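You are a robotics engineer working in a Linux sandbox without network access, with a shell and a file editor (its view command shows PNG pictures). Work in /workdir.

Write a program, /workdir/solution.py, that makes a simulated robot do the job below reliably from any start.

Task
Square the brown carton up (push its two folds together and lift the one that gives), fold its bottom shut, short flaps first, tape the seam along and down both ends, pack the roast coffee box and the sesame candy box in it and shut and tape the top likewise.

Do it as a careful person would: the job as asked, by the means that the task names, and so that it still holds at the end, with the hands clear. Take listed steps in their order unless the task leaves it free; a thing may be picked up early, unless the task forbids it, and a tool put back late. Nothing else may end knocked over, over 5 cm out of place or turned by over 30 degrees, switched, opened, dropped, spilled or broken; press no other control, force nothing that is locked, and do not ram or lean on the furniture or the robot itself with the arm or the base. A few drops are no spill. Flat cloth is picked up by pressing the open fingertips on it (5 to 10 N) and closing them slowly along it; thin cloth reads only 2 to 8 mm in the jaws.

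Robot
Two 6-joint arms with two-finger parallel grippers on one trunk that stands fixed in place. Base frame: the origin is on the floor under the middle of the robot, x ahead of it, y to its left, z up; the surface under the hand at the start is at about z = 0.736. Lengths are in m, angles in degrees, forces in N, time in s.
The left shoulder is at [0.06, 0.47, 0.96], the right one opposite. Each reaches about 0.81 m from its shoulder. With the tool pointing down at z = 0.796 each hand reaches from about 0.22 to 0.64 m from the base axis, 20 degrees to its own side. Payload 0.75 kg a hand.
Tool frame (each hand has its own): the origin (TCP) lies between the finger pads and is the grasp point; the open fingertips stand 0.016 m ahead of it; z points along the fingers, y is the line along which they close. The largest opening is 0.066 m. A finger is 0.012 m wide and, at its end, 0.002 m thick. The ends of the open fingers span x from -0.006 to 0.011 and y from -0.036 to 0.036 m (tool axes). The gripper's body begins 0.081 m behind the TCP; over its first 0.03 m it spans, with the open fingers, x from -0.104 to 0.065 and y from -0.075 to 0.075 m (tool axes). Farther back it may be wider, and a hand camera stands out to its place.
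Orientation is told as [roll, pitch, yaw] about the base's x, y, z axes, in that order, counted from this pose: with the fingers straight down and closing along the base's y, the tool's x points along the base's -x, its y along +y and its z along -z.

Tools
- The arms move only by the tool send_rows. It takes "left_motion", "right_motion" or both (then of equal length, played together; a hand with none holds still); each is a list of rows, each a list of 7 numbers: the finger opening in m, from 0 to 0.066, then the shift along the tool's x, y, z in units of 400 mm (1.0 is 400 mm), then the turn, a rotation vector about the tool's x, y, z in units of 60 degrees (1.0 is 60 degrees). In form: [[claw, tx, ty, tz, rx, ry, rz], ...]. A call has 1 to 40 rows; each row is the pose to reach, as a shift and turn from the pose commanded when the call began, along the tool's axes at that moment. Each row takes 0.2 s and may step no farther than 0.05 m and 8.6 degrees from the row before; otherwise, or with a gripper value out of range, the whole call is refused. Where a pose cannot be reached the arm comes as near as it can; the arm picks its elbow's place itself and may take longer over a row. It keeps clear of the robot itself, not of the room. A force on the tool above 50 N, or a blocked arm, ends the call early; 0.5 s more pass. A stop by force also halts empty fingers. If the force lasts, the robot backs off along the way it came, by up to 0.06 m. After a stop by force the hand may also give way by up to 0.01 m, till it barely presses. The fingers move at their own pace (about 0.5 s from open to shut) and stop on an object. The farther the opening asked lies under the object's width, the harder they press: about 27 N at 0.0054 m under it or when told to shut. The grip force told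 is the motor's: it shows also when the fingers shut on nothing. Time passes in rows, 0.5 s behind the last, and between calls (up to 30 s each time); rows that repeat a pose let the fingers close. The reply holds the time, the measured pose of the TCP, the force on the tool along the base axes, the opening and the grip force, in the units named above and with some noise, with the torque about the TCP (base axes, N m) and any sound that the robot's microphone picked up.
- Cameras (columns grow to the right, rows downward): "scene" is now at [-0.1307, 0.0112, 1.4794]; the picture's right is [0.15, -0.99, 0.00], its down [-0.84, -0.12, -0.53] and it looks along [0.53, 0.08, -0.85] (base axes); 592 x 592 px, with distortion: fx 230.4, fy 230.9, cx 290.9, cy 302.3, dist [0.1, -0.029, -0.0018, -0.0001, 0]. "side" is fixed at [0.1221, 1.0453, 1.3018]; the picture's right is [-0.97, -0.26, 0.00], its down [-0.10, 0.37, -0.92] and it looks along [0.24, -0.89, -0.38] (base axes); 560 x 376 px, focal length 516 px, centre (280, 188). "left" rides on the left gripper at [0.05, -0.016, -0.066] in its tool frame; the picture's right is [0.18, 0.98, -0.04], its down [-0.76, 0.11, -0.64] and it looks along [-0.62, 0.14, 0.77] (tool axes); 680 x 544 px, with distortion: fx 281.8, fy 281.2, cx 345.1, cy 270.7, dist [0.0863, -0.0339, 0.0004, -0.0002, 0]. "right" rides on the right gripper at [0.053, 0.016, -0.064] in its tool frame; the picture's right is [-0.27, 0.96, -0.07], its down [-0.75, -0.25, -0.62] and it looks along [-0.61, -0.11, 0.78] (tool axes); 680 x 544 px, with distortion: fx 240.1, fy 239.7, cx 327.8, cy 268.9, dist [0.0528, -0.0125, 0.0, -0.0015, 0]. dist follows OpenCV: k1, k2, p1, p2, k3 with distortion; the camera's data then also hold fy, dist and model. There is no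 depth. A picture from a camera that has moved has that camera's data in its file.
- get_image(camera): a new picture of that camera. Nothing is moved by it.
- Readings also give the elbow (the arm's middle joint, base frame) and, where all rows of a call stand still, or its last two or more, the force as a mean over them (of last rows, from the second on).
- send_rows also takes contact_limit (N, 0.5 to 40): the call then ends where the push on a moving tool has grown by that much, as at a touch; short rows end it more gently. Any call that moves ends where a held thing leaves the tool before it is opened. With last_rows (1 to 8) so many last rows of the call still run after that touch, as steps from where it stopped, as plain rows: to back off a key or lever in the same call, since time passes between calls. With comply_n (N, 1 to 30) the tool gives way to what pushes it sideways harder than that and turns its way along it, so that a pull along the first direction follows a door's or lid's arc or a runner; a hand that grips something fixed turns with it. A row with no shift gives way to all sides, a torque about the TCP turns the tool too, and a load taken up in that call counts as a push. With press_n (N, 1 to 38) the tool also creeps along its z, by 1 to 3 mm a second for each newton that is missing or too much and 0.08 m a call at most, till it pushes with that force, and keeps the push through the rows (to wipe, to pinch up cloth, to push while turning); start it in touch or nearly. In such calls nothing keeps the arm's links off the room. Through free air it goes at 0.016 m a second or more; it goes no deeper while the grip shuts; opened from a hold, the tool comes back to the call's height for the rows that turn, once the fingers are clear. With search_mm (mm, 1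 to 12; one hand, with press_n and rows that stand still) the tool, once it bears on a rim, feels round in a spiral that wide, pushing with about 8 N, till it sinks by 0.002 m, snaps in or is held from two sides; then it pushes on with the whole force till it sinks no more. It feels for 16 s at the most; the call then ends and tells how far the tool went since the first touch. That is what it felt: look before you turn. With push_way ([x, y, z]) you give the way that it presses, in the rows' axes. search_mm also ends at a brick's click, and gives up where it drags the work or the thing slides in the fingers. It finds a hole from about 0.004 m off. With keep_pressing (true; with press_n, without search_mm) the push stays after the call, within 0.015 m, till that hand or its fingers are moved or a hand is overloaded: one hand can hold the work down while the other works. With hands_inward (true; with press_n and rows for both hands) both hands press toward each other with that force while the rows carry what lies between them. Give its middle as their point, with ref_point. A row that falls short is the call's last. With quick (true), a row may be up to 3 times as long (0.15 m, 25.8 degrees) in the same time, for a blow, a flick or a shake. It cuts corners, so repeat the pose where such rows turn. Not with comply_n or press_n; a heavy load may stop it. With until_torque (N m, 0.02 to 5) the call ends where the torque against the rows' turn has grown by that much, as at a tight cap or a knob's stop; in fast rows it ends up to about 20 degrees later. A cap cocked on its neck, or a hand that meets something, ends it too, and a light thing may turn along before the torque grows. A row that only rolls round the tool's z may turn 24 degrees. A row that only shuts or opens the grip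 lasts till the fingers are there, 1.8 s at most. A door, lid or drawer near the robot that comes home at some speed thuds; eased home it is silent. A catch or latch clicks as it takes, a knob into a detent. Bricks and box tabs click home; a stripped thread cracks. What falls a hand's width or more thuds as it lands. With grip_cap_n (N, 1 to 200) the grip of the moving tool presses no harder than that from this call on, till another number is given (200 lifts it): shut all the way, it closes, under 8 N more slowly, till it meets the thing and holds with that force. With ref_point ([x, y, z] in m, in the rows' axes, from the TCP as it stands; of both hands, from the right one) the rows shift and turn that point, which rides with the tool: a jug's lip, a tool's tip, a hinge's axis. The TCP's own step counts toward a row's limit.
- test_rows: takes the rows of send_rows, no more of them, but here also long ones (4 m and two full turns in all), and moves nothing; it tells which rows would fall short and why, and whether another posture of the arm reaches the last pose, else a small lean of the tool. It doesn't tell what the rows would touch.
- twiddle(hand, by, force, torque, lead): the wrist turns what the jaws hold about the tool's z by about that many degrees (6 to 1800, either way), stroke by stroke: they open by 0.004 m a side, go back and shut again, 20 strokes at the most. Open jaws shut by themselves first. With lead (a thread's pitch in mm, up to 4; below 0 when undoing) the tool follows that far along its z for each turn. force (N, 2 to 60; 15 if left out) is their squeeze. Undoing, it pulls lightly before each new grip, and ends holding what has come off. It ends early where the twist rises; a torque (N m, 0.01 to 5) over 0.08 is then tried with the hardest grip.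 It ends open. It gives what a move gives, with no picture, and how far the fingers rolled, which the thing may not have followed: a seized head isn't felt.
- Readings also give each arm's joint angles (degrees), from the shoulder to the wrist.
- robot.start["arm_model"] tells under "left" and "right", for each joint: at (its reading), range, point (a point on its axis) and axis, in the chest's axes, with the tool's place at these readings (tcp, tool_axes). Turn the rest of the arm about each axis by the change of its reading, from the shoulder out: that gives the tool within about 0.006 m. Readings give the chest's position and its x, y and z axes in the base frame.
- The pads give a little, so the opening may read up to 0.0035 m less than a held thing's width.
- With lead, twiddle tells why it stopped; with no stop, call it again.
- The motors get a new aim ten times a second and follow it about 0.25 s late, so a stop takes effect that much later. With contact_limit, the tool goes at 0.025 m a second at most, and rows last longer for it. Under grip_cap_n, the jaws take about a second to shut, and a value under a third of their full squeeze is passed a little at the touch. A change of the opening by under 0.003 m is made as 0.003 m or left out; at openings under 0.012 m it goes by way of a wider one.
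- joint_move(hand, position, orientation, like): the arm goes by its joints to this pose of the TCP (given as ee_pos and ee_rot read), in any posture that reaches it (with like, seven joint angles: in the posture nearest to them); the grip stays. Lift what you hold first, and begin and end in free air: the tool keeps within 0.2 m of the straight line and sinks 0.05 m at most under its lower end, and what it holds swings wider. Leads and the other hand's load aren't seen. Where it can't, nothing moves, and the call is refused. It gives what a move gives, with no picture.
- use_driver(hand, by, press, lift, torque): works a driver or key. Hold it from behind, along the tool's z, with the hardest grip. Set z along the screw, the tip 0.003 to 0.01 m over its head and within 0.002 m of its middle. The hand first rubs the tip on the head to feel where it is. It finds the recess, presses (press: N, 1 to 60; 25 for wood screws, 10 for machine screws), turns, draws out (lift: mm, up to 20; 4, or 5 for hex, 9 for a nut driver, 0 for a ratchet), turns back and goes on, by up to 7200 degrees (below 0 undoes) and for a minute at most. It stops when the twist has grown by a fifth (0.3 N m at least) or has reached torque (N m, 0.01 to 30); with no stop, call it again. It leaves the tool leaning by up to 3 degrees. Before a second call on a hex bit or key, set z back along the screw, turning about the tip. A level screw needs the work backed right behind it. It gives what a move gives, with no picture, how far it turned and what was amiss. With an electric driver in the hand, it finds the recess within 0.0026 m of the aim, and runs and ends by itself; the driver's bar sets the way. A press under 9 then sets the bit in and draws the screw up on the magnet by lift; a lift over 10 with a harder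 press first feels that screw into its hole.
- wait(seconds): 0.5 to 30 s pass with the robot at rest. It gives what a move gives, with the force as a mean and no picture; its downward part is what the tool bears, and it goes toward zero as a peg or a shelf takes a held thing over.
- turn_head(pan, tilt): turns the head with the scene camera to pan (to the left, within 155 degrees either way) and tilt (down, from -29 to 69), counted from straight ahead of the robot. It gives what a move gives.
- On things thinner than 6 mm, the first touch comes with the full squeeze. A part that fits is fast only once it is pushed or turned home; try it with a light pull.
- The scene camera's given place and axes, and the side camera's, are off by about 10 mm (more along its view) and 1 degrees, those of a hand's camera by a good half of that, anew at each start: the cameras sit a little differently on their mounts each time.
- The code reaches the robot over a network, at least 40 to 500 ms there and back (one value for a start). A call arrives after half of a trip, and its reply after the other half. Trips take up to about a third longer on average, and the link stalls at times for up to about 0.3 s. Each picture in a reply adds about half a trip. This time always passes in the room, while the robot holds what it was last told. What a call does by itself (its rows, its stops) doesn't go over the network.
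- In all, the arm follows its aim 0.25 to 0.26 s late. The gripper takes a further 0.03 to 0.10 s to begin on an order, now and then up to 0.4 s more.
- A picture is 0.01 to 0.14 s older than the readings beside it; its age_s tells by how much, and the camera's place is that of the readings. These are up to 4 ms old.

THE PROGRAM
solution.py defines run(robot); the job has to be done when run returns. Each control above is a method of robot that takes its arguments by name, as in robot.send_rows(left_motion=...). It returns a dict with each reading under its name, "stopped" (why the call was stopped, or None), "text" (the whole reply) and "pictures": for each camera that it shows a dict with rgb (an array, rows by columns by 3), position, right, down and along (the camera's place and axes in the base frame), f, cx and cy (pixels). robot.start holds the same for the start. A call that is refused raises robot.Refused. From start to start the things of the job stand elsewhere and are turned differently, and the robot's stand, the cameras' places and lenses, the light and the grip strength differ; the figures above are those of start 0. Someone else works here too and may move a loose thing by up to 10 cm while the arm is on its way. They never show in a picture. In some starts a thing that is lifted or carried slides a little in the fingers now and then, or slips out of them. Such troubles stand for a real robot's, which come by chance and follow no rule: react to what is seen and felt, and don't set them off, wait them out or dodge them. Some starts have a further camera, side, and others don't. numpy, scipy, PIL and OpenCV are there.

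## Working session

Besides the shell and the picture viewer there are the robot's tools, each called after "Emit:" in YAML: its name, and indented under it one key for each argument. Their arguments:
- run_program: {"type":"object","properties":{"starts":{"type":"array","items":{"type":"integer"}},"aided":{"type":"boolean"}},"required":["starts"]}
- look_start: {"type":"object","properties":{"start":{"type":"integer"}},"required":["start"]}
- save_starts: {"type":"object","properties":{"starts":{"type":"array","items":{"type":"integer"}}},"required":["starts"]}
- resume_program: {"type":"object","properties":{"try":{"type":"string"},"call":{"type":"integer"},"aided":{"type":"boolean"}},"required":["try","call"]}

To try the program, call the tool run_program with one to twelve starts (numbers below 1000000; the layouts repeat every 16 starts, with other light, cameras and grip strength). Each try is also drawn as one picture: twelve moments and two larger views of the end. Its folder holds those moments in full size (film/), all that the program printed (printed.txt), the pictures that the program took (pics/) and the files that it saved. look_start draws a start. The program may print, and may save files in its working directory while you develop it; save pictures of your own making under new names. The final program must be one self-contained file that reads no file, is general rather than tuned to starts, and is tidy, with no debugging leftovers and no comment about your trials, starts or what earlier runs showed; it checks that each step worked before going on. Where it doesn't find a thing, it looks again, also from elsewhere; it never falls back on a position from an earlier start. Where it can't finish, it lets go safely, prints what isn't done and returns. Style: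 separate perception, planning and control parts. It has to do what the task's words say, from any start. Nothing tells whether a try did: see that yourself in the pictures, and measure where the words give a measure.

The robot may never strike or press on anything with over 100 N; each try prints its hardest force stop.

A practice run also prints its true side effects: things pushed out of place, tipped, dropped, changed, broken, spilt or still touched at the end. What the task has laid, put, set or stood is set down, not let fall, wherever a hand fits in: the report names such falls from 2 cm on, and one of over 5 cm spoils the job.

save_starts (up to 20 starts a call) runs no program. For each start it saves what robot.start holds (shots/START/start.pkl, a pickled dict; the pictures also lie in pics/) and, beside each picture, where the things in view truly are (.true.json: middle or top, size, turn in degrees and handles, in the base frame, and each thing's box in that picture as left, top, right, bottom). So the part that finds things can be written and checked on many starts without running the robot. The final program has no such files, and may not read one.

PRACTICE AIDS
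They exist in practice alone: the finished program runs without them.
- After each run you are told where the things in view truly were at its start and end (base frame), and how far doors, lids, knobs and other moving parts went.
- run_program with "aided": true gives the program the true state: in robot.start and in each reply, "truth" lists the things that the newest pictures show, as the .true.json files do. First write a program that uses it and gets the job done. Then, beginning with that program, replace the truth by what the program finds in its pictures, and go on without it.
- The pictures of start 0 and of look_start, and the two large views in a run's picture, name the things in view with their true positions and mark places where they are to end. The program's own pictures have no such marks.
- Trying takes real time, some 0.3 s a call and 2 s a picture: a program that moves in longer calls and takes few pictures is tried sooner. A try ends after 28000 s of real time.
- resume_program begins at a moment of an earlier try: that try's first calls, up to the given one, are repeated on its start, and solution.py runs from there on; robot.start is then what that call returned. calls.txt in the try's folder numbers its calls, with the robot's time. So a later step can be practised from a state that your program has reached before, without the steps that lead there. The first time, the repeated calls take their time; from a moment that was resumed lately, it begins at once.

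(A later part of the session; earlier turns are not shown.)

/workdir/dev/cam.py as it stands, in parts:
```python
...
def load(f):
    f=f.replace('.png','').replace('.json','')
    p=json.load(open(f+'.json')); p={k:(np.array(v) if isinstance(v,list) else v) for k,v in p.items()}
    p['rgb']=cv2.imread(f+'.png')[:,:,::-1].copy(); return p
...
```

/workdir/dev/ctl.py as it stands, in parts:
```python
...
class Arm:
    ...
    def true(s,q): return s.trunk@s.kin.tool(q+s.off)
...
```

```bash
cd /workdir && ls && ls dev src runs
```

```text
dev
pics
runs
shots
solution.py
src
start0
view
dev:
__pycache__
ba.py
cal1.pkl
cal13.pkl
calstudy.py
cam.py
ctl.py
dry.py
fitmodel.py
fitmodel2.py
handview.py
kin.py
mkcal.py
mont.py
steps.py
stiff.py

runs:
002_start0
003_start0
004_start1
004_start13
005_start1
006_start1
007_start1
008_start1
009_start1
010_start1
011_start1
012_start1
013_start1
014_start1
015_start1
016_start1
017_start1
018_start1
019_start1
020_start1
021_start1
022_start1
023_start1
024_start1
025_start1
026_start1

src:
__pycache__
a_geometry.py
```

```bash
cd /workdir && cat solution.py && echo ------- && cat dev/steps.py && echo ------- && cat dev/ctl.py && echo ------ && cat dev/dry.py
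```

```text
import sys; sys.path.insert(0,'/workdir/dev')
from steps import *
def run(robot):
    g=begin(robot,1,'011_start1/state_flat.pkl'); C=g.x['G']; G=shift(0.415,-0.075,zt)@turn_z(-90)
    def press(C,s,z): return C@tip((s*0.12,0,z),(-s*0.35,0,-1),x=s*X)
    g.go([press(c,-1,z) for c,z in((C,0.009),(G,0.009),(G,0.05))],[press(c,1,z) for c,z in((C,0.013),(G,0.013),(G,0.05))],speed=0.06)
    g.pic('scene'); t=g.thing('brown carton'); C=shift(*t['centre'][:2],zt)@turn_z(t['yaw'])
    if t['yaw']<-100: C=G@shift(-0.075)
    open_up(g,C); g.save('pinched',C=C); E=stand_up(g,C)
    S,th,P=standing(g)
    S=S@shift(0,0,0.1775) if th>10 else E@shift(0,0,0.0505)
    if abs(th-90)>10 and th>10: return
    g.save('free',S=S)
    fold(g,S); g.save('held',S=S)
-------
from ctl import *
zt=0.7427
def st(g,tag): scene(g,tag); print(tag,g.n,g.angles(),brief(g.thing('brown carton')),g.L.force.round(0),g.R.force.round(0))
def lean(S,p,a,b,x): return S@tip(p,(-np.tan(np.radians(a)),-np.tan(np.radians(b)),-1),x=x)@shift(-0.0025)
def pinch(S,th,s,p,y=0.01): return S@shift(s*0.11)@turn_z(th-90)@frame((s*0.002,y,0.087),(0,-sin(p),-cos(p)),x=-Y)
def lying(C,th): return C@shift(0.075*cos(th),0,0.004+0.075*sin(th))@turn_x(90)
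def open_up(g,C):
    u=C[:3,0]
    def K(s,x,z,t): return C@tip((x,0,z),(-s*sin(t),0,-cos(t)),x=-Y)@shift(-0.0025)
    def A(th,d=0,t=38): return K(1,0.11+0.15*cos(th)+0.0016+d,0.004+0.15*sin(th)-0.0012+0.0025*sin(th),t)
    g.jump('left',K(-1,-0.13,0.06,38)); g.jump('right',K(1,0.28,0.06,38))
    g.go(K(-1,-0.125,0.003,38),A(2,0.012),speed=0.06,lg=0,rg=0)
    g.go(K(-1,-0.1116,0.003,38),A(2),speed=0.03)
    g.go(lf=5*u,rf=-5*u); g.go(right=shift(0,0,0.02)@A(2),speed=0.03)
    for F in(11,14,17,20,24):
        g.go(lf=F*u,rf=-F*u)
        if g.thing('brown carton back wall')['now']<176: break
    g.go(K(-1,-0.1116,0.004,44),[A(t) for t in(20,30,40)],speed=0.04,lf=6*u,rf=-6*u)
    g.go(right=[A(th,0,45) for th in(50,60,70,80,88)],speed=0.06,lf=1*u,rf=-1*u); g.go(rf=-6*Z)
    g.go([K(-1,-0.14,0.01,44),K(-1,-0.2,0.15,60)],speed=0.12,lf=0*u,lg=0.045); st(g,'pressed')
    T=pinch(lying(C,88),88,-1,28)
    g.jump('left',shift(0,0.1,0.03)@T@shift(0,0,-0.08)); g.go([T@shift(0,0,-0.08),T],speed=0.1); g.go(lg=0,hold=2)
    g.go([pinch(lying(C,t),t,-1,28) for t in(80,72)],[A(t,0,45) for t in(80,72)],rf=0*Z,speed=0.05)
    g.go(right=shift(0,-0.08,0.04)@g.R.aim); st(g,'roff'); T=pinch(lying(C,72),72,1,28)
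    g.jump('right',shift(0,-0.1,0.03)@T@shift(0,0,-0.08)); g.go(right=[T@shift(0,0,-0.08),T],speed=0.1,rg=0.045); g.go(rg=0,hold=2); st(g,'pinched')
def stand_up(g,C,x=0.37,yaw=-25):
    def both(W,p=(28,28),**k): g.go([pinch(S,th,-1,p[0]) for S,th in W],[pinch(S,th,1,p[1]) for S,th in W],**k)
    A=lying(C,72); B=shift(0.355,0,zt+0.127)@turn_z(-80)
    both([(shift(0,0,z)@blend(A,B,f),72) for f,z in((0.05,0.03),(0.3,0.055),(0.6,0.05),(0.85,0.035),(1,0.015))],speed=0.1); both([(B,72)],speed=0.04); st(g,'down')
    g.go(rg=0.014,hold=2); both([(B,72)],(28,-25)); g.go(rg=0,hold=2); p=(28,-25); up=shift(0,0,0.006)
    E=shift(x,0,zt+0.127); st(g,'pivot')
    both([(up@B,72),(up@E@turn_z(-75),100),(up@E@turn_z(-72),126)],p); g.wait(15); st(g,'over')
    both([(up@E@turn_z(-50),105),(up@E@turn_z(yaw),90),(E@turn_z(yaw),90)],p,speed=0.08); st(g,'yawed'); g.save('yawed')
    g.go(lg=0.04,rg=0.04,hold=3); st(g,'free')
    return E@turn_z(yaw)
def fold(g,S):
    """S at long hinge height"""
    def Ls(a,r,v=0.005): return lean(S,(-0.112+0.034+r*sin(a)-0.003*cos(a),v,-0.004+r*cos(a)+0.004*sin(a)),0,28-a/15,-Y)
    def Rs(a,r,v=-0.02): return lean(S,(0.112-r*sin(a)+0.004*cos(a),v,-0.004+r*cos(a)+0.004*sin(a)),15+a/10,-45+a/4.5,-Y)
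    g.go(right=shift(0,0,0.06)@g.R.aim,lg=0.066); g.go(right=shift(0,0,0.04)@Rs(-15,0.05),rg=0)
    A=(-15,10,35,60,80,100)
    g.go([Ls(a,0.065) for a in A],[Rs(a*1.1,0.05) for a in A],speed=0.05); st(g,'shorts')
    g.go(lean(S,(0,0.005,-0.016),0,22,-Y),speed=0.03); st(g,'centred')
    g.go(right=[Rs(95,0.045),shift(0,0,0.03)@Rs(85,0.02),lean(S,(0.14,-0.04,0.09),15,-45,-Y),lean(S,(0.1,-0.12,0.09),10,-55,-Y)],speed=0.08); st(g,'taken')
    def Rl(b,r=0.05): return lean(S,(0.015,-0.077+r*sin(b)-0.005*cos(b),r*cos(b)+0.007*sin(b)),0,-62,-Y)
    g.go(right=[Rl(-25),Rl(0),Rl(25),Rl(50)],speed=0.06); st(g,'long50')
    g.go(lean(S,(0,0.01,0.03),0,22,-Y),lg=0.04,speed=0.05);  g.go(lean(S,(-0.04,0.04,0.1),-10,22,-Y),[Rl(70),Rl(88)],speed=0.08); st(g,'leftout')
    def Ll(b,r=0.044): return lean(S,(-0.06,0.077-r*sin(b)+0.002*cos(b)-0.033,r*cos(b)+0.005*sin(b)),-35,0,-X)
    g.go(shift(0,0,0.06)@Ll(-20),lg=0.066,turn=35)
    g.go([Ll(b) for b in(-20,0,25,50,70,90)],speed=0.05); g.go(lf=-5*Z); st(g,'both')
    g.go(right=shift(0,-0.1,0.05)@g.R.aim); st(g,'held')
-------
"""experimental control layer"""
import sys; sys.path.insert(0,'/workdir/src')
from a_geometry import *
import pickle
np.set_printoptions(precision=3,suppress=True,linewidth=200)
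COMP=np.array([0.8,0.3,0.3,1.1,0.5,4])
class Arm:
    def __init__(s,name,start,cal):
        s.name=name; s.kin=Kinematics(start['arm_model'][name],start['chest position'])
        s.trunk=cal['trunk']; s.off=cal[name]['off']; s.camfix=cal[name]['cam']
        s.sag=np.array([0,0.16,0.22,0.8,0.4,0]); s.fric=np.array([.2,.7,.5,.1,.1,.37]); s.way=np.zeros(6)
        s.read(start); s.cmd=s.kin.tool(s.q); s.qc=s.q.copy(); s.qa=s.q.copy(); s.grip=min(0.066,start[name+'_finger_gap']); s.bias=np.zeros(6); s.push=np.zeros(3)
    def read(s,r):
        n=s.name; qr=np.delete(r[n+'_joint angles'],2); s.q=qr
        s.gap=r[n+'_finger_gap']; s.force=np.array(r[n+'_ft_force']); s.torque=np.array(r[n+'_ft_torque'])
    def true(s,q): return s.trunk@s.kin.tool(q+s.off)
    @property
    def pose(s): return s.true(s.q)
    @property
    def aim(s): return s.true(s.qa)
    def solve(s,T,near=None):
        q=s.kin.solve(inverse(s.trunk)@T,None if near is None else near+s.off)
        if q is None: raise Failure(f'{s.name} cannot reach {T[:3,3]} z={T[:3,2]}')
        return q-s.off
class Rig:
    def __init__(s,robot,cal,start=None):
        s.robot=robot; s.arms={h:Arm(h,start or robot.start,cal) for h in HANDS}; s.L=s.arms['left']; s.R=s.arms['right']; s.log=[]; s.n=0; s.truth=robot.start.get('truth')
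    def save(s,name,**extra):
        pickle.dump((s.arms,s.n,extra),open(f'state_{name}.pkl','wb')); print('SAVED',name,'call',s.n)
    def load(s,f):
        s.arms,s.n,extra=pickle.load(open(f,'rb')); s.L=s.arms['left']; s.R=s.arms['right']; return extra
    def call(s,name,**kw):
        r=getattr(s.robot,name)(**kw); s.n+=1; s.truth=r.get('truth')
        if 'left_ee_pos' in r:
            for a in s.arms.values(): a.read(r); s.log.append((s.n,a.name,a.qc.copy(),a.qa.copy(),a.q.copy(),a.way.copy(),a.force,a.torque))
            ex={k:v for k,v in r.items() if not k.startswith(('stopped in','left_','right_','chest','head','left joints','right joints')) and k not in('stops so far','text','time_s','truth','pictures') and v}
            if ex: print('  !',s.n,ex)
        return r
    def pic(s,*cams):
        return [s.call('get_image',camera=c)['pictures'][c] for c in cams]
    def wait(s,t=0.5): return s.call('wait',seconds=t)
    def thing(s,name):
        t=[t for t in s.truth if t['name']==name]; return t[0] if t else None
    def angles(s): return ' '.join(f"{''.join(w[0] for w in t['name'].split()[2:])}={t['now']:.0f}" for t in sorted(s.truth,key=lambda t:t['name']) if 'now' in t)
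    def jump(s,h,T,near=None):
        a=s.arms[h]; q=a.solve(T,near); way=np.where(abs(q-a.qa)>0.05,np.sign(q-a.qa),a.way); qc=q-a.sag*a.kin.weight_torques(q)+a.fric*way+a.bias; C=a.kin.tool(qc)
        a.qa,a.qc,a.way,a.cmd=q,qc,way,C; a.push=np.zeros(3)
        return s.call('joint_move',hand=h,position=C[:3,3].tolist(),orientation=told_angles(C).tolist(),like=np.insert(qc,2,0).tolist())
    def play(s,paths,**kw):
        """paths: hand -> list of (pose, grip), one per row"""
        n=max(len(p) for p in paths.values()); plan={}
        for h,p in paths.items():
            a=s.arms[h]; p=list(p)+[p[-1]]*(n-len(p)); q=a.qa; way=a.way; out=[]
            for T,g,F in p:
                q2=a.solve(T,q); way=np.clip(way+(q2-q)/0.15,-1,1); q=q2
                a.push=F; out.append((q,q-a.sag*a.kin.weight_torques(q)+a.fric*way+a.bias+COMP*(a.kin.jacobian(q)[:3].T@F),way,g))
            plan[h]=out
        for i in range(0,n,40):
            rows={}
            for h,out in plan.items():
                a=s.arms[h]; inv=inverse(a.cmd); R=[]
                for q,qc,way,g in out[i:i+40]:
                    C=a.kin.tool(qc); d=inv@C
                    R.append([float(g)]+(d[:3,3]/0.4).tolist()+(Rotation.from_matrix(d[:3,:3]).as_rotvec(degrees=True)/60).tolist())
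                rows[h+'_motion']=R; a.qa,a.qc,a.way,a.cmd,a.grip=q,qc,way,C,g
            r=s.call('send_rows',**rows,**kw)
            if r['stopped']:
                for h in HANDS:
                    a=s.arms[h]; a.qa=a.q.copy(); a.qc=a.q.copy(); a.cmd=read_pose(r[h+'_ee_pos'],r[h+'_ee_rot']); a.push=np.zeros(3)
                return r
        return r
    def seg(s,A,B,speed=0.15,turn=25):
        return max(1,int(np.ceil(max(norm(B[:3,3]-A[:3,3])/(speed*0.2),norm(rotation_between(A,B))/(turn*0.2))-1e-6)))
    def go(s,left=None,right=None,speed=0.15,turn=25,lg=None,rg=None,hold=0,lf=None,rf=None,**kw):
        W={h:(w if isinstance(w,list) else [w]) for h,w in(('left',left),('right',right)) if w is not None}
        G={'left':lg,'right':rg}; F={'left':lf,'right':rf}
        for h in HANDS:
            if (G[h] is not None or F[h] is not None) and h not in W: W[h]=[s.arms[h].aim]
        n=max(len(w) for w in W.values()); W={h:[s.arms[h].aim]+w+[w[-1]]*(n-len(w)) for h,w in W.items()}; P={h:[] for h in W}
        for i in range(n):
            k=max(s.seg(w[i],w[i+1],speed,turn) for w in W.values())
            for h,w in W.items(): P[h]+=[(blend(w[i],w[i+1],(j+1)/k),s.arms[h].grip if G[h] is None else G[h]) for j in range(k)]
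        for h in P:
            f0=getattr(s.arms[h],'push',np.zeros(3)); f1=f0 if F[h] is None else np.array(F[h],float); m=max(1,int(norm(f1-f0)/3)); P[h]+=[P[h][-1]]*(m-len(P[h]))
            P[h]=[(T,g,f0+(f1-f0)*min(1,(i+1)/m)) for i,(T,g) in enumerate(P[h])]
        return s.play({h:p+[p[-1]]*hold for h,p in P.items()},**kw)
    def tell(s,tag=''):
        print(tag,s.n,'|',' | '.join(f"{h[0]} p{a.pose[:3,3]} e{((a.pose-a.aim)[:3,3]*1e3).round(0)} F{a.force.round(0)} g{a.gap*1e3:.1f}" for h,a in s.arms.items()),'|',s.angles())
def tip(p,z,x=None,y=None): return frame(p,z,x,y)@shift(0,0,-0.016)

def begin(robot,k=1,state=None):
    g=Rig(robot,pickle.load(open(f'/workdir/dev/cal{k}.pkl','rb')),pickle.load(open(f'/workdir/shots/{k}/start.pkl','rb')))
    g.x=g.load('/workdir/runs/'+state) if state else {}
    import atexit; atexit.register(lambda:pickle.dump(g.log,open('log.pkl','wb')))
    return g
def brief(t): return t and (t['centre'],t['yaw'],t.get('tilt'))
def campose(p):
    R=np.c_[p['right'],p['down'],p['along']]; u,_,v=np.linalg.svd(R); return pose(p['position'],u@v)
def shot(g,h,name):
    """picture with true camera pose saved"""
    p=g.pic(h)[0]; a=g.arms[h]; T=a.pose@a.camfix
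    p=dict(p,position=T[:3,3],right=T[:3,0],down=T[:3,1],along=T[:3,2],tool=a.pose,truth=g.truth)
    pickle.dump(p,open(f'shot_{name}.pkl','wb')); cv2.imwrite(f'shot_{name}.png',p['rgb'][:,:,::-1]); return p
def look(g,h,cam,target,up,name=None,v=(-0.3,0,1)):
    a=g.arms[h]; R=frame((0,0,0),np.array(target)-cam,x=np.array(up,float))@frame((0,0,0),v,x=X).T
    T=shift(*cam)@R@shift(-0.052,0.016 if h=='left' else -0.016,0.065); g.jump(h,T)
    if name: return shot(g,h,name)
def scene(g,name,cam='scene'):
    p=g.pic(cam)[0]; pickle.dump(dict(p,truth=g.truth),open(f'shot_{name}.pkl','wb')); cv2.imwrite(f'shot_{name}.png',p['rgb'][:,:,::-1]); return p
def gunrel(g,H,tag=''):
    """H: tool pose in gun frame"""
    g.pic('scene'); t=g.thing('red tape gun')
    if not t: g.pic('right'); t=g.thing('red tape gun')
    I=H@inverse(g.R.pose); c=apply(I,t['centre'])-[0,0,0.029]; h=apply(I,t['handles'][0])-[-0.094,-0.017,0.029]
    print(tag,g.n,'gun dev centre',(c*1e3).round(0),'handle',(h*1e3).round(0),'tilt',t['tilt'],'F',g.R.force.round(1),'T',g.R.torque.round(2),'gap',round(g.R.gap*1e3,1),'dq',(g.R.q-g.R.qa).round(1))
def standing(g,zt=0.7427):
    """upside-down carton from truth: frame at centre on table (x along front wall), theta, corners"""
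    g.pic('scene'); t=g.thing('brown carton'); w=g.thing('brown carton left wall') or g.thing('brown carton right wall'); th=w['now']
    F=shift(*t['centre'][:2],zt)@turn_z(t['yaw'])@shift(0,0.002); e=0.15*np.array([cos(th),sin(th),0])
    return F@shift(*e/2),th,apply(F,[-0.11*X,0.11*X,0.11*X+e,-0.11*X+e])
def flap(g,name):
    """hinge frame: x inward, z up"""
    t=g.thing('brown carton '+name+' flap'); a=unit(t['axis']); p=np.array(t['pivot']); p=p+a*((t['centre']-p)@a)
    return frame(p,Z,x=np.cross(a,Z))
def onflap(F,ang,r,out=0.006,y=0): return apply(F@turn_y(ang),(-out,y,r))
------
"""dry run of an experiment: only checks reach"""
import sys,os,json; sys.path.insert(0,'/workdir/dev')
import ctl,runpy,pickle,builtins
from ctl import *
k=int(sys.argv[1]) if len(sys.argv)>1 else 1
S=pickle.load(open(f'/workdir/shots/{k}/start.pkl','rb')); S['truth']=json.load(open(f'/workdir/shots/{k}/pics/000_scene.true.json'))['things']
def call(s,name,**kw):
    s.n+=1
    for a in s.arms.values(): a.q=a.qa.copy()
    for h in HANDS:
        if h+'_motion' in kw:
            R=np.array([[0]*7]+kw[h+'_motion']); P=[twist(np.r_[r[1:4]*.4,r[4:]*60]) for r in R]
            for A,B in zip(P,P[1:]):
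                if norm((A-B)[:3,3])>0.05 or norm(rotation_between(A,B))>8.6: sys.stderr.write(f'STEP too long call {s.n} {h}\n')
    return dict(S,stopped=None)
Rig.call=call
class R: start=S
os.makedirs('/tmp/dry',exist_ok=True); os.chdir('/tmp/dry'); sys.stdout=open(os.devnull,'w')
runpy.run_path('/workdir/solution.py')['run'](R); sys.stderr.write('dry ok\n')
```

```bash
cd /workdir && cat src/a_geometry.py
```

```text
import cv2
import numpy as np
from scipy.ndimage import map_coordinates
from scipy.optimize import least_squares
from scipy.spatial.transform import Rotation

# ----------------------------------------------------------------------------
# Geometry: poses are 4x4 matrices, lengths in metres, angles in degrees
# ----------------------------------------------------------------------------

X, Y, Z = np.eye(3)
HANDS = ("left", "right")
TOOL_DOWN = np.diag([-1.0, 1.0, -1.0])


def sin(angle):
    return np.sin(np.radians(angle))


def cos(angle):
    return np.cos(np.radians(angle))


def atan2(y, x):
    return np.degrees(np.arctan2(y, x))


def acos(value):
    return np.degrees(np.arccos(np.clip(value, -1.0, 1.0)))


def wrap(angle, period=360.0):
    return (angle + period / 2) % period - period / 2


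def norm(vector):
    return np.linalg.norm(vector, axis=-1)


def unit(vector):
    vector = np.asarray(vector, float)
    return vector / np.maximum(norm(vector)[..., None], 1e-12)


def pose(position=(0, 0, 0), axes=np.eye(3)):
    matrix = np.eye(4)
    matrix[:3, :3] = axes
    matrix[:3, 3] = position
    return matrix


def shift(x=0.0, y=0.0, z=0.0):
    return pose((x, y, z))


def turn_x(angle):
    c, s = cos(angle), sin(angle)
    return np.array([[1, 0, 0, 0], [0, c, -s, 0], [0, s, c, 0], [0, 0, 0, 1.0]])


def turn_y(angle):
    c, s = cos(angle), sin(angle)
    return np.array([[c, 0, s, 0], [0, 1, 0, 0], [-s, 0, c, 0], [0, 0, 0, 1.0]])


def turn_z(angle):
    c, s = cos(angle), sin(angle)
    return np.array([[c, -s, 0, 0], [s, c, 0, 0], [0, 0, 1, 0], [0, 0, 0, 1.0]])


def twist(values):
    """The pose of a shift (first three values) and a rotation vector (last three)."""
    return pose(values[:3], cv2.Rodrigues(np.radians(np.asarray(values[3:6], float)))[0])


def inverse(matrix):
    axes = matrix[:3, :3].T
    return pose(-axes @ matrix[:3, 3], axes)


def apply(matrix, points):
    return np.asarray(points, float) @ matrix[:3, :3].T + matrix[:3, 3]


def frame(position, z, x=None, y=None):
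    """The pose with this z axis whose x (or y) axis is nearest to the given one."""
    z = unit(z)
    if x is None:
        x = unit(np.cross(y, z))
    y = unit(np.cross(z, x))
    return pose(position, np.c_[np.cross(y, z), y, z])


def rotation_between(a, b):
    """The rotation vector, in world axes, that turns pose a into pose b."""
    return Rotation.from_matrix(b[:3, :3] @ a[:3, :3].T).as_rotvec(degrees=True)


def blend(a, b, share):
    axes = twist(np.r_[0, 0, 0, rotation_between(a, b) * share])[:3, :3] @ a[:3, :3]
    return pose(a[:3, 3] + share * (b[:3, 3] - a[:3, 3]), axes)


def heading(matrix):
    return atan2(matrix[1, 0], matrix[0, 0])


def read_pose(position, angles):
    return pose(position, Rotation.from_euler("xyz", angles, degrees=True).as_matrix() @ TOOL_DOWN)


def told_angles(matrix):
    return Rotation.from_matrix(matrix[:3, :3] @ TOOL_DOWN).as_euler("xyz", degrees=True)


class Failure(Exception):
    """A step of the job could not be done."""


# ----------------------------------------------------------------------------
# Arm model
# ----------------------------------------------------------------------------

class Kinematics:
    """Six-joint arm with a spherical wrist, with the link lengths that the robot tells."""

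    FLANGE = pose(axes=[[0, 0, 1], [0, 1, 0], [-1, 0, 0]])

    def __init__(self, model, chest):
        points = np.array(model["point"])
        self.sign = np.sign(model["axis"][0][2])
        self.shoulder = points[1] + np.round(chest, 3)
        self.limits = np.delete(np.array(model["range"]), 2, axis=0)
        upper = points[3] - points[1]
        self.upper = norm(upper)
        self.crank = atan2(upper @ np.cross(model["axis"][1], Z), upper[2]) - model["at"][1]
        self.fore = norm(points[5] - points[3])
        self.hand = norm(model["tcp"] - points[5])

    def links(self, q):
        """Frames at the shoulder, the elbow, the wrist (before and after its bend) and the tool."""
        shoulder = pose(self.shoulder) @ turn_z(self.sign * q[0]) @ turn_y(q[1] + self.crank - 90)
        elbow = shoulder @ shift(self.upper) @ turn_y(q[2] - self.crank)
        wrist = elbow @ shift(self.fore) @ turn_x(self.sign * q[3])
        bent = wrist @ turn_y(q[4])
        return shoulder, elbow, wrist, bent, bent @ shift(self.hand) @ turn_x(self.sign * q[5]) @ self.FLANGE

    def tool(self, q):
        return self.links(q)[4]

    def solve(self, tool, near=None):
        """Joint angles within their ranges for a tool pose, or None."""
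        wrist = tool[:3, 3] - tool[:3, 2] * self.hand - self.shoulder
        span = norm(wrist)
        if span > self.upper + self.fore - 0.002:
            return None
        waist = atan2(wrist[1], wrist[0])
        lift = acos((self.upper ** 2 + span ** 2 - self.fore ** 2) / (2 * self.upper * span))
        knee = acos((self.upper ** 2 + self.fore ** 2 - span ** 2) / (2 * self.upper * self.fore))
        shoulder = 90 - atan2(wrist[2], norm(wrist[:2])) - lift - self.crank
        elbow = 180 - knee + self.crank
        m = (turn_z(waist) @ turn_y(shoulder + elbow - 90)).T @ tool @ self.FLANGE.T
        roll, bend, spin = atan2(m[1, 0], -m[2, 0]), acos(m[0, 0]), atan2(m[0, 1], m[0, 2])
        options = [np.array([self.sign * waist, shoulder, elbow, wrap(self.sign * (roll + flip)),
                             bend * cos(flip), wrap(self.sign * (spin + flip))]) for flip in (0, 180)]
        if near is not None:
            q = min(options, key=lambda option: np.abs(wrap(option - near)).sum())
        else:
            q = options[0 if abs(roll) < 125 else 1]
        return q if np.all((q > self.limits[:, 0] + 1) & (q < self.limits[:, 1] - 1)) else None

    def joint_axes(self, links):
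        shoulder, elbow, wrist, bent, _ = links
        axes = np.array([self.sign * Z, shoulder[:3, 1], shoulder[:3, 1],
                         self.sign * elbow[:3, 0], wrist[:3, 1], self.sign * bent[:3, 0]])
        return axes, np.array([link[:3, 3] for link in (shoulder, shoulder, elbow, wrist, wrist, wrist)])

    def jacobian(self, q):
        links = self.links(q)
        axes, origins = self.joint_axes(links)
        return np.c_[np.cross(axes, links[4][:3, 3] - origins), axes].T

    def weight_torques(self, q):
        links = self.links(q)
        axes, origins = self.joint_axes(links)
        torques = np.zeros(6)
        for joints, mass, middle in ((2, 0.79, apply(links[0], (0.227, 0, 0))),
                                     (3, 0.73, apply(links[1], (0.187, 0, 0))),
                                     (6, 0.72, apply(links[4], (-0.008, 0, -0.1)))):
            lever = np.cross(middle - origins[:joints], -9.81 * mass * Z)
            torques[:joints] += (lever * axes[:joints]).sum(axis=1)
        return torques
```

View /workdir/start0/pics/000_scene.png

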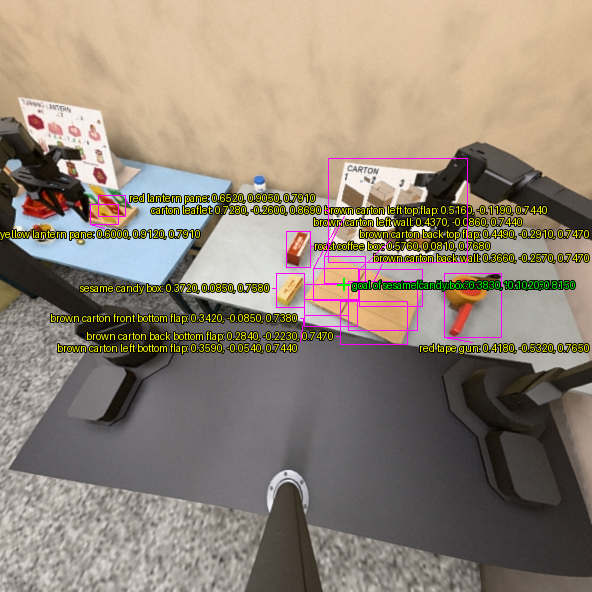

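View /workdir/start0/pics/000_side.png

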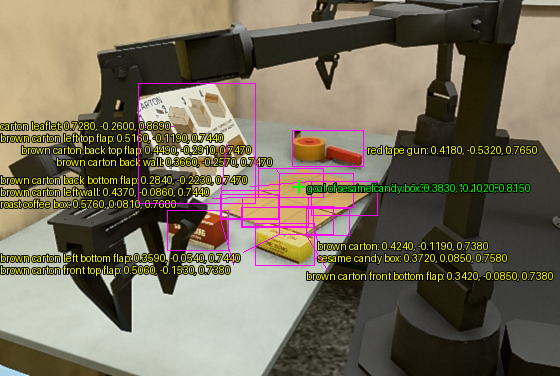

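```bash
cd /workdir && cat runs/016_start1/solution.py; cat runs/015_start1/solution.py; cat dev/mont.py; cat dev/cam.py; python3 -c "
import json
d=json.load(open('shots/1/pics/000_scene.true.json'))
for t in d['things']: print(t)
print([k for k in d if k!='things'])"
```

```text
import sys; sys.path.insert(0,'/workdir/dev')
from ctl import *
ROLLER=np.array([0.1405,-0.051,0.029])
def gun(p,d,phi):
    d=unit(d); return frame(p,np.cross(Z,d),x=-(cos(phi)*Z+sin(phi)*d))@shift(*-ROLLER)
def run(robot):
    g=begin(robot,1,'015_start1/state_gripped.pkl'); G=g.x['G']; N=g.x['N']; zt=0.7427
    H=inverse(shift(0.0115,0,0.034)@turn_y(-6)@shift(0,0,-0.029))@g.x['H']
    g.go(right=[shift(0,0,0.06)@g.R.aim]+[shift(0,0,0.12)@N@turn_x(a)@H for a in(45,90)],speed=0.1)
    P=lambda x,z,phi:gun((x,-0.15,zt+0.012+0.0122+z),-X,phi)@H
    g.go(right=P(0.47,0.04,30)); gunrel(g,H,'over')
    L=lambda z:tip((0.4,0.02,zt+z),(0,-0.7,-1),x=Y)
    g.jump('left',L(0.08)); g.go(L(0.002),speed=0.06); shot(g,'left','a0')
    g.save('over',G=G,N=N,H=H)
    g.go(right=P(0.47,0.0,30),speed=0.04); gunrel(g,H,'touch'); shot(g,'left','a1')
    g.go(right=P(0.47,-0.012,30),speed=0.04); gunrel(g,H,'press'); shot(g,'left','a2')
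    for i,x in enumerate((0.44,0.40,0.35)):
        g.go(right=P(x,-0.012,30),speed=0.04); gunrel(g,H,f'x{x}'); shot(g,'left',f'b{i}')
    g.save('laid',G=G,N=N,H=H)
    for i,phi in enumerate((0,-20,-35)):
        g.go(right=P(0.35,-0.003,phi),speed=0.08); gunrel(g,H,f'phi{phi}'); shot(g,'left',f'c{i}')
    print([t for t in g.truth if 'carton' not in t['name']])
import sys; sys.path.insert(0,'/workdir/dev')
from ctl import *
def run(robot):
    g=begin(robot,1,'014_start1/state_gun.pkl'); G=g.x['G']; N=g.x['N']; zt=0.7427
    t=42; H=frame((-0.043,-0.0175,0.021),(sin(t),0,-cos(t)),x=-X); T=N@H
    g.go(right=[T@shift(0,0,-0.1),T]); g.go(rg=0,hold=4,grip_cap_n=200); gunrel(g,H,'shut'); shot(g,'right','h0')
    g.save('gripped',G=G,N=N,H=H)
    U=shift(0,0,0.06)@N
    g.go(right=U@H,speed=0.04); gunrel(g,H,'up'); shot(g,'right','h1')
    g.wait(5); gunrel(g,H,'wait')
    g.go(right=shift(0,0,-0.015)@U@H,speed=0.04); gunrel(g,H,'down')
    g.go(right=[shift(0,0,0.12)@N@turn_x(a)@H for a in(45,90)],speed=0.05); gunrel(g,H,'rolled');  shot(g,'right','h2')
    g.go(right=shift(0,0,0.10)@N@turn_x(90)@H,speed=0.05); gunrel(g,H,'down')
    g.wait(5); gunrel(g,H,'wait'); scene(g,'s')
#!/usr/bin/env python3
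"""mont.py out cols width files... (suffix :r = rotate 180, :x0,y0,x1,y1 = crop)"""
import sys,cv2,numpy as np,os
out,cols,w=sys.argv[1],int(sys.argv[2]),int(sys.argv[3]); T=[]
crop=os.environ.get('CROP')
for f in sys.argv[4:]:
    parts=f.split(':'); im=cv2.imread(parts[0])
    if crop and len(parts)==1: parts.append(crop)
    for o in parts[1:]:
        if o=='r': im=im[::-1,::-1]
        elif o: x0,y0,x1,y1=map(int,o.split(',')); im=im[y0:y1,x0:x1]
    s=w/im.shape[1]; im=cv2.resize(im,(w,int(im.shape[0]*s)),interpolation=cv2.INTER_CUBIC if s>1 else cv2.INTER_AREA)
    cv2.putText(im,os.path.basename(parts[0])[:-4],(3,14),0,0.5,(0,0,255),1); T.append(im)
h=max(t.shape[0] for t in T); T=[np.pad(t,((0,h-t.shape[0]),(0,0),(0,0))) for t in T]
while len(T)%cols: T.append(T[0]*0)
cv2.imwrite(out,np.vstack([np.hstack(T[i:i+cols]) for i in range(0,len(T),cols)]))
import json,cv2,numpy as np
def load(f):
    f=f.replace('.png','').replace('.json','')
    p=json.load(open(f+'.json')); p={k:(np.array(v) if isinstance(v,list) else v) for k,v in p.items()}
    p['rgb']=cv2.imread(f+'.png')[:,:,::-1].copy(); return p
def axes(p):
    R=np.c_[p['right'],p['down'],p['along']]; u,_,v=np.linalg.svd(R); return u@v
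def proj(p,P):
    c=(np.asarray(P,float)-p['position'])@axes(p); z=np.maximum(c[...,2],1e-4)
    x,y=c[...,0]/z,c[...,1]/z
    k1,k2,p1,p2,k3=p.get('dist',np.zeros(5)); r=np.minimum(x*x+y*y,3.2); g=1+r*(k1+r*(k2+r*k3))
    xd=x*g+2*p1*x*y+p2*(r+2*x*x); yd=y*g+p1*(r+2*y*y)+2*p2*x*y
    return np.stack([p['f']*xd+p['cx'],p.get('fy',p['f'])*yd+p['cy']],-1)
def ray(p,uv):
    K=np.array([[p['f'],0,p['cx']],[0,p.get('fy',p['f']),p['cy']],[0,0,1]])
    n=cv2.undistortPoints(np.asarray(uv,float).reshape(-1,1,2),K,np.asarray(p.get('dist',np.zeros(5)),float))[:,0]
    d=np.c_[n,np.ones(len(n))]@axes(p).T; return d/np.linalg.norm(d,axis=1)[:,None]
def onplane(p,uv,z):
    d=ray(p,uv); return p['position']+d*((z-p['position'][2])/d[:,2])[:,None]
def rectify(p,o,ex,ey,w,h,res):
    a,b=np.meshgrid((np.arange(w)-w/2)*res,-(np.arange(h)-h/2)*res)
    uv=proj(p,np.array(o)+a[...,None]*ex+b[...,None]*ey).astype(np.float32)
    return cv2.remap(p['rgb'],uv[...,0],uv[...,1],cv2.INTER_CUBIC)
{'name': 'brown carton', 'centre': [0.355, -0.009, 0.745], 'size': [0.22, 0.101, 0.004], 'yaw': -109.0, 'tilt': 0, 'foot_top_z': [0.743, 0.746]}
{'name': 'roast coffee box', 'centre': [0.574, 0.076, 0.774], 'size': [0.124, 0.054, 0.062], 'yaw': 138.0, 'tilt': 0, 'foot_top_z': [0.743, 0.805], 'box': [271, 226, 304, 261]}
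{'name': 'brown carton inside', 'top': [0.313, 0.005, 0.821], 'size': [0.208, 0.138], 'yaw': -109.0}
{'name': 'sesame candy box', 'centre': [0.395, 0.201, 0.764], 'size': [0.114, 0.052, 0.041], 'yaw': 95.0, 'tilt': 0, 'foot_top_z': [0.743, 0.784], 'box': [233, 272, 269, 293]}
{'name': 'brown carton back wall', 'centre': [0.307, -0.152, 0.754], 'moves': 'turns', 'axis': [-0.95, 0.32, 0.0], 'pivot': [0.272, -0.256, 0.752], 'now': 178.0, 'shut_open': [90.0, 0.0], 'box': [319, 284, 389, 325]}
{'name': 'brown carton back top flap', 'centre': [0.392, -0.18, 0.754], 'handles': [[0.42, -0.189, 0.754]], 'moves': 'turns', 'axis': [0.32, 0.95, 0.0], 'pivot': [0.355, -0.168, 0.754], 'now': 0.0, 'shut_open': [90.0, 0.0], 'box': [327, 268, 391, 298]}
{'name': 'brown carton back bottom flap', 'centre': [0.223, -0.123, 0.754], 'handles': [[0.184, -0.148, 0.754]], 'moves': 'turns', 'axis': [-0.32, -0.95, 0.0], 'pivot': [0.259, -0.135, 0.754], 'now': 0.0, 'shut_open': [90.0, 0.0], 'box': [313, 308, 384, 329]}
{'name': 'brown carton front top flap', 'centre': [0.439, -0.038, 0.745], 'handles': [[0.467, -0.047, 0.745]], 'moves': 'turns', 'axis': [-0.32, -0.95, 0.0], 'pivot': [0.403, -0.025, 0.745], 'now': 0.0, 'shut_open': [90.0, 0.0], 'box': [298, 261, 332, 284]}
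{'name': 'brown carton left wall', 'centre': [0.366, 0.024, 0.751], 'moves': 'turns', 'axis': [-0.95, 0.32, 0.0], 'pivot': [0.342, -0.047, 0.752], 'now': 2.0, 'shut_open': [90.0, 0.0], 'box': [278, 276, 326, 306]}
{'name': 'brown carton front bottom flap', 'centre': [0.271, 0.019, 0.745], 'handles': [[0.254, 0.062, 0.745]], 'moves': 'turns', 'axis': [0.32, 0.95, 0.0], 'pivot': [0.307, 0.007, 0.745], 'now': 0.0, 'shut_open': [90.0, 0.0], 'box': [269, 309, 319, 329]}
{'name': 'brown carton left top flap', 'centre': [0.447, -0.003, 0.751], 'handles': [[0.475, -0.013, 0.751]], 'moves': 'turns', 'axis': [0.32, 0.95, -0.03], 'pivot': [0.41, 0.009, 0.751], 'now': 0.0, 'shut_open': [90.0, 0.0], 'box': [288, 261, 331, 284]}
{'name': 'brown carton left bottom flap', 'centre': [0.286, 0.051, 0.751], 'handles': [[0.25, 0.038, 0.752]], 'moves': 'turns', 'axis': [-0.32, -0.95, 0.03], 'pivot': [0.322, 0.039, 0.751], 'now': 0.0, 'shut_open': [90.0, 0.0], 'box': [270, 297, 319, 325]}
{'name': 'red tape gun', 'centre': [0.488, -0.407, 0.772], 'size': [0.307, 0.125, 0.058], 'yaw': 14.0, 'tilt': 0, 'foot_top_z': [0.743, 0.801], 'handles': [[0.401, -0.446, 0.772]], 'box': [394, 222, 449, 292]}
['time_s']
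```

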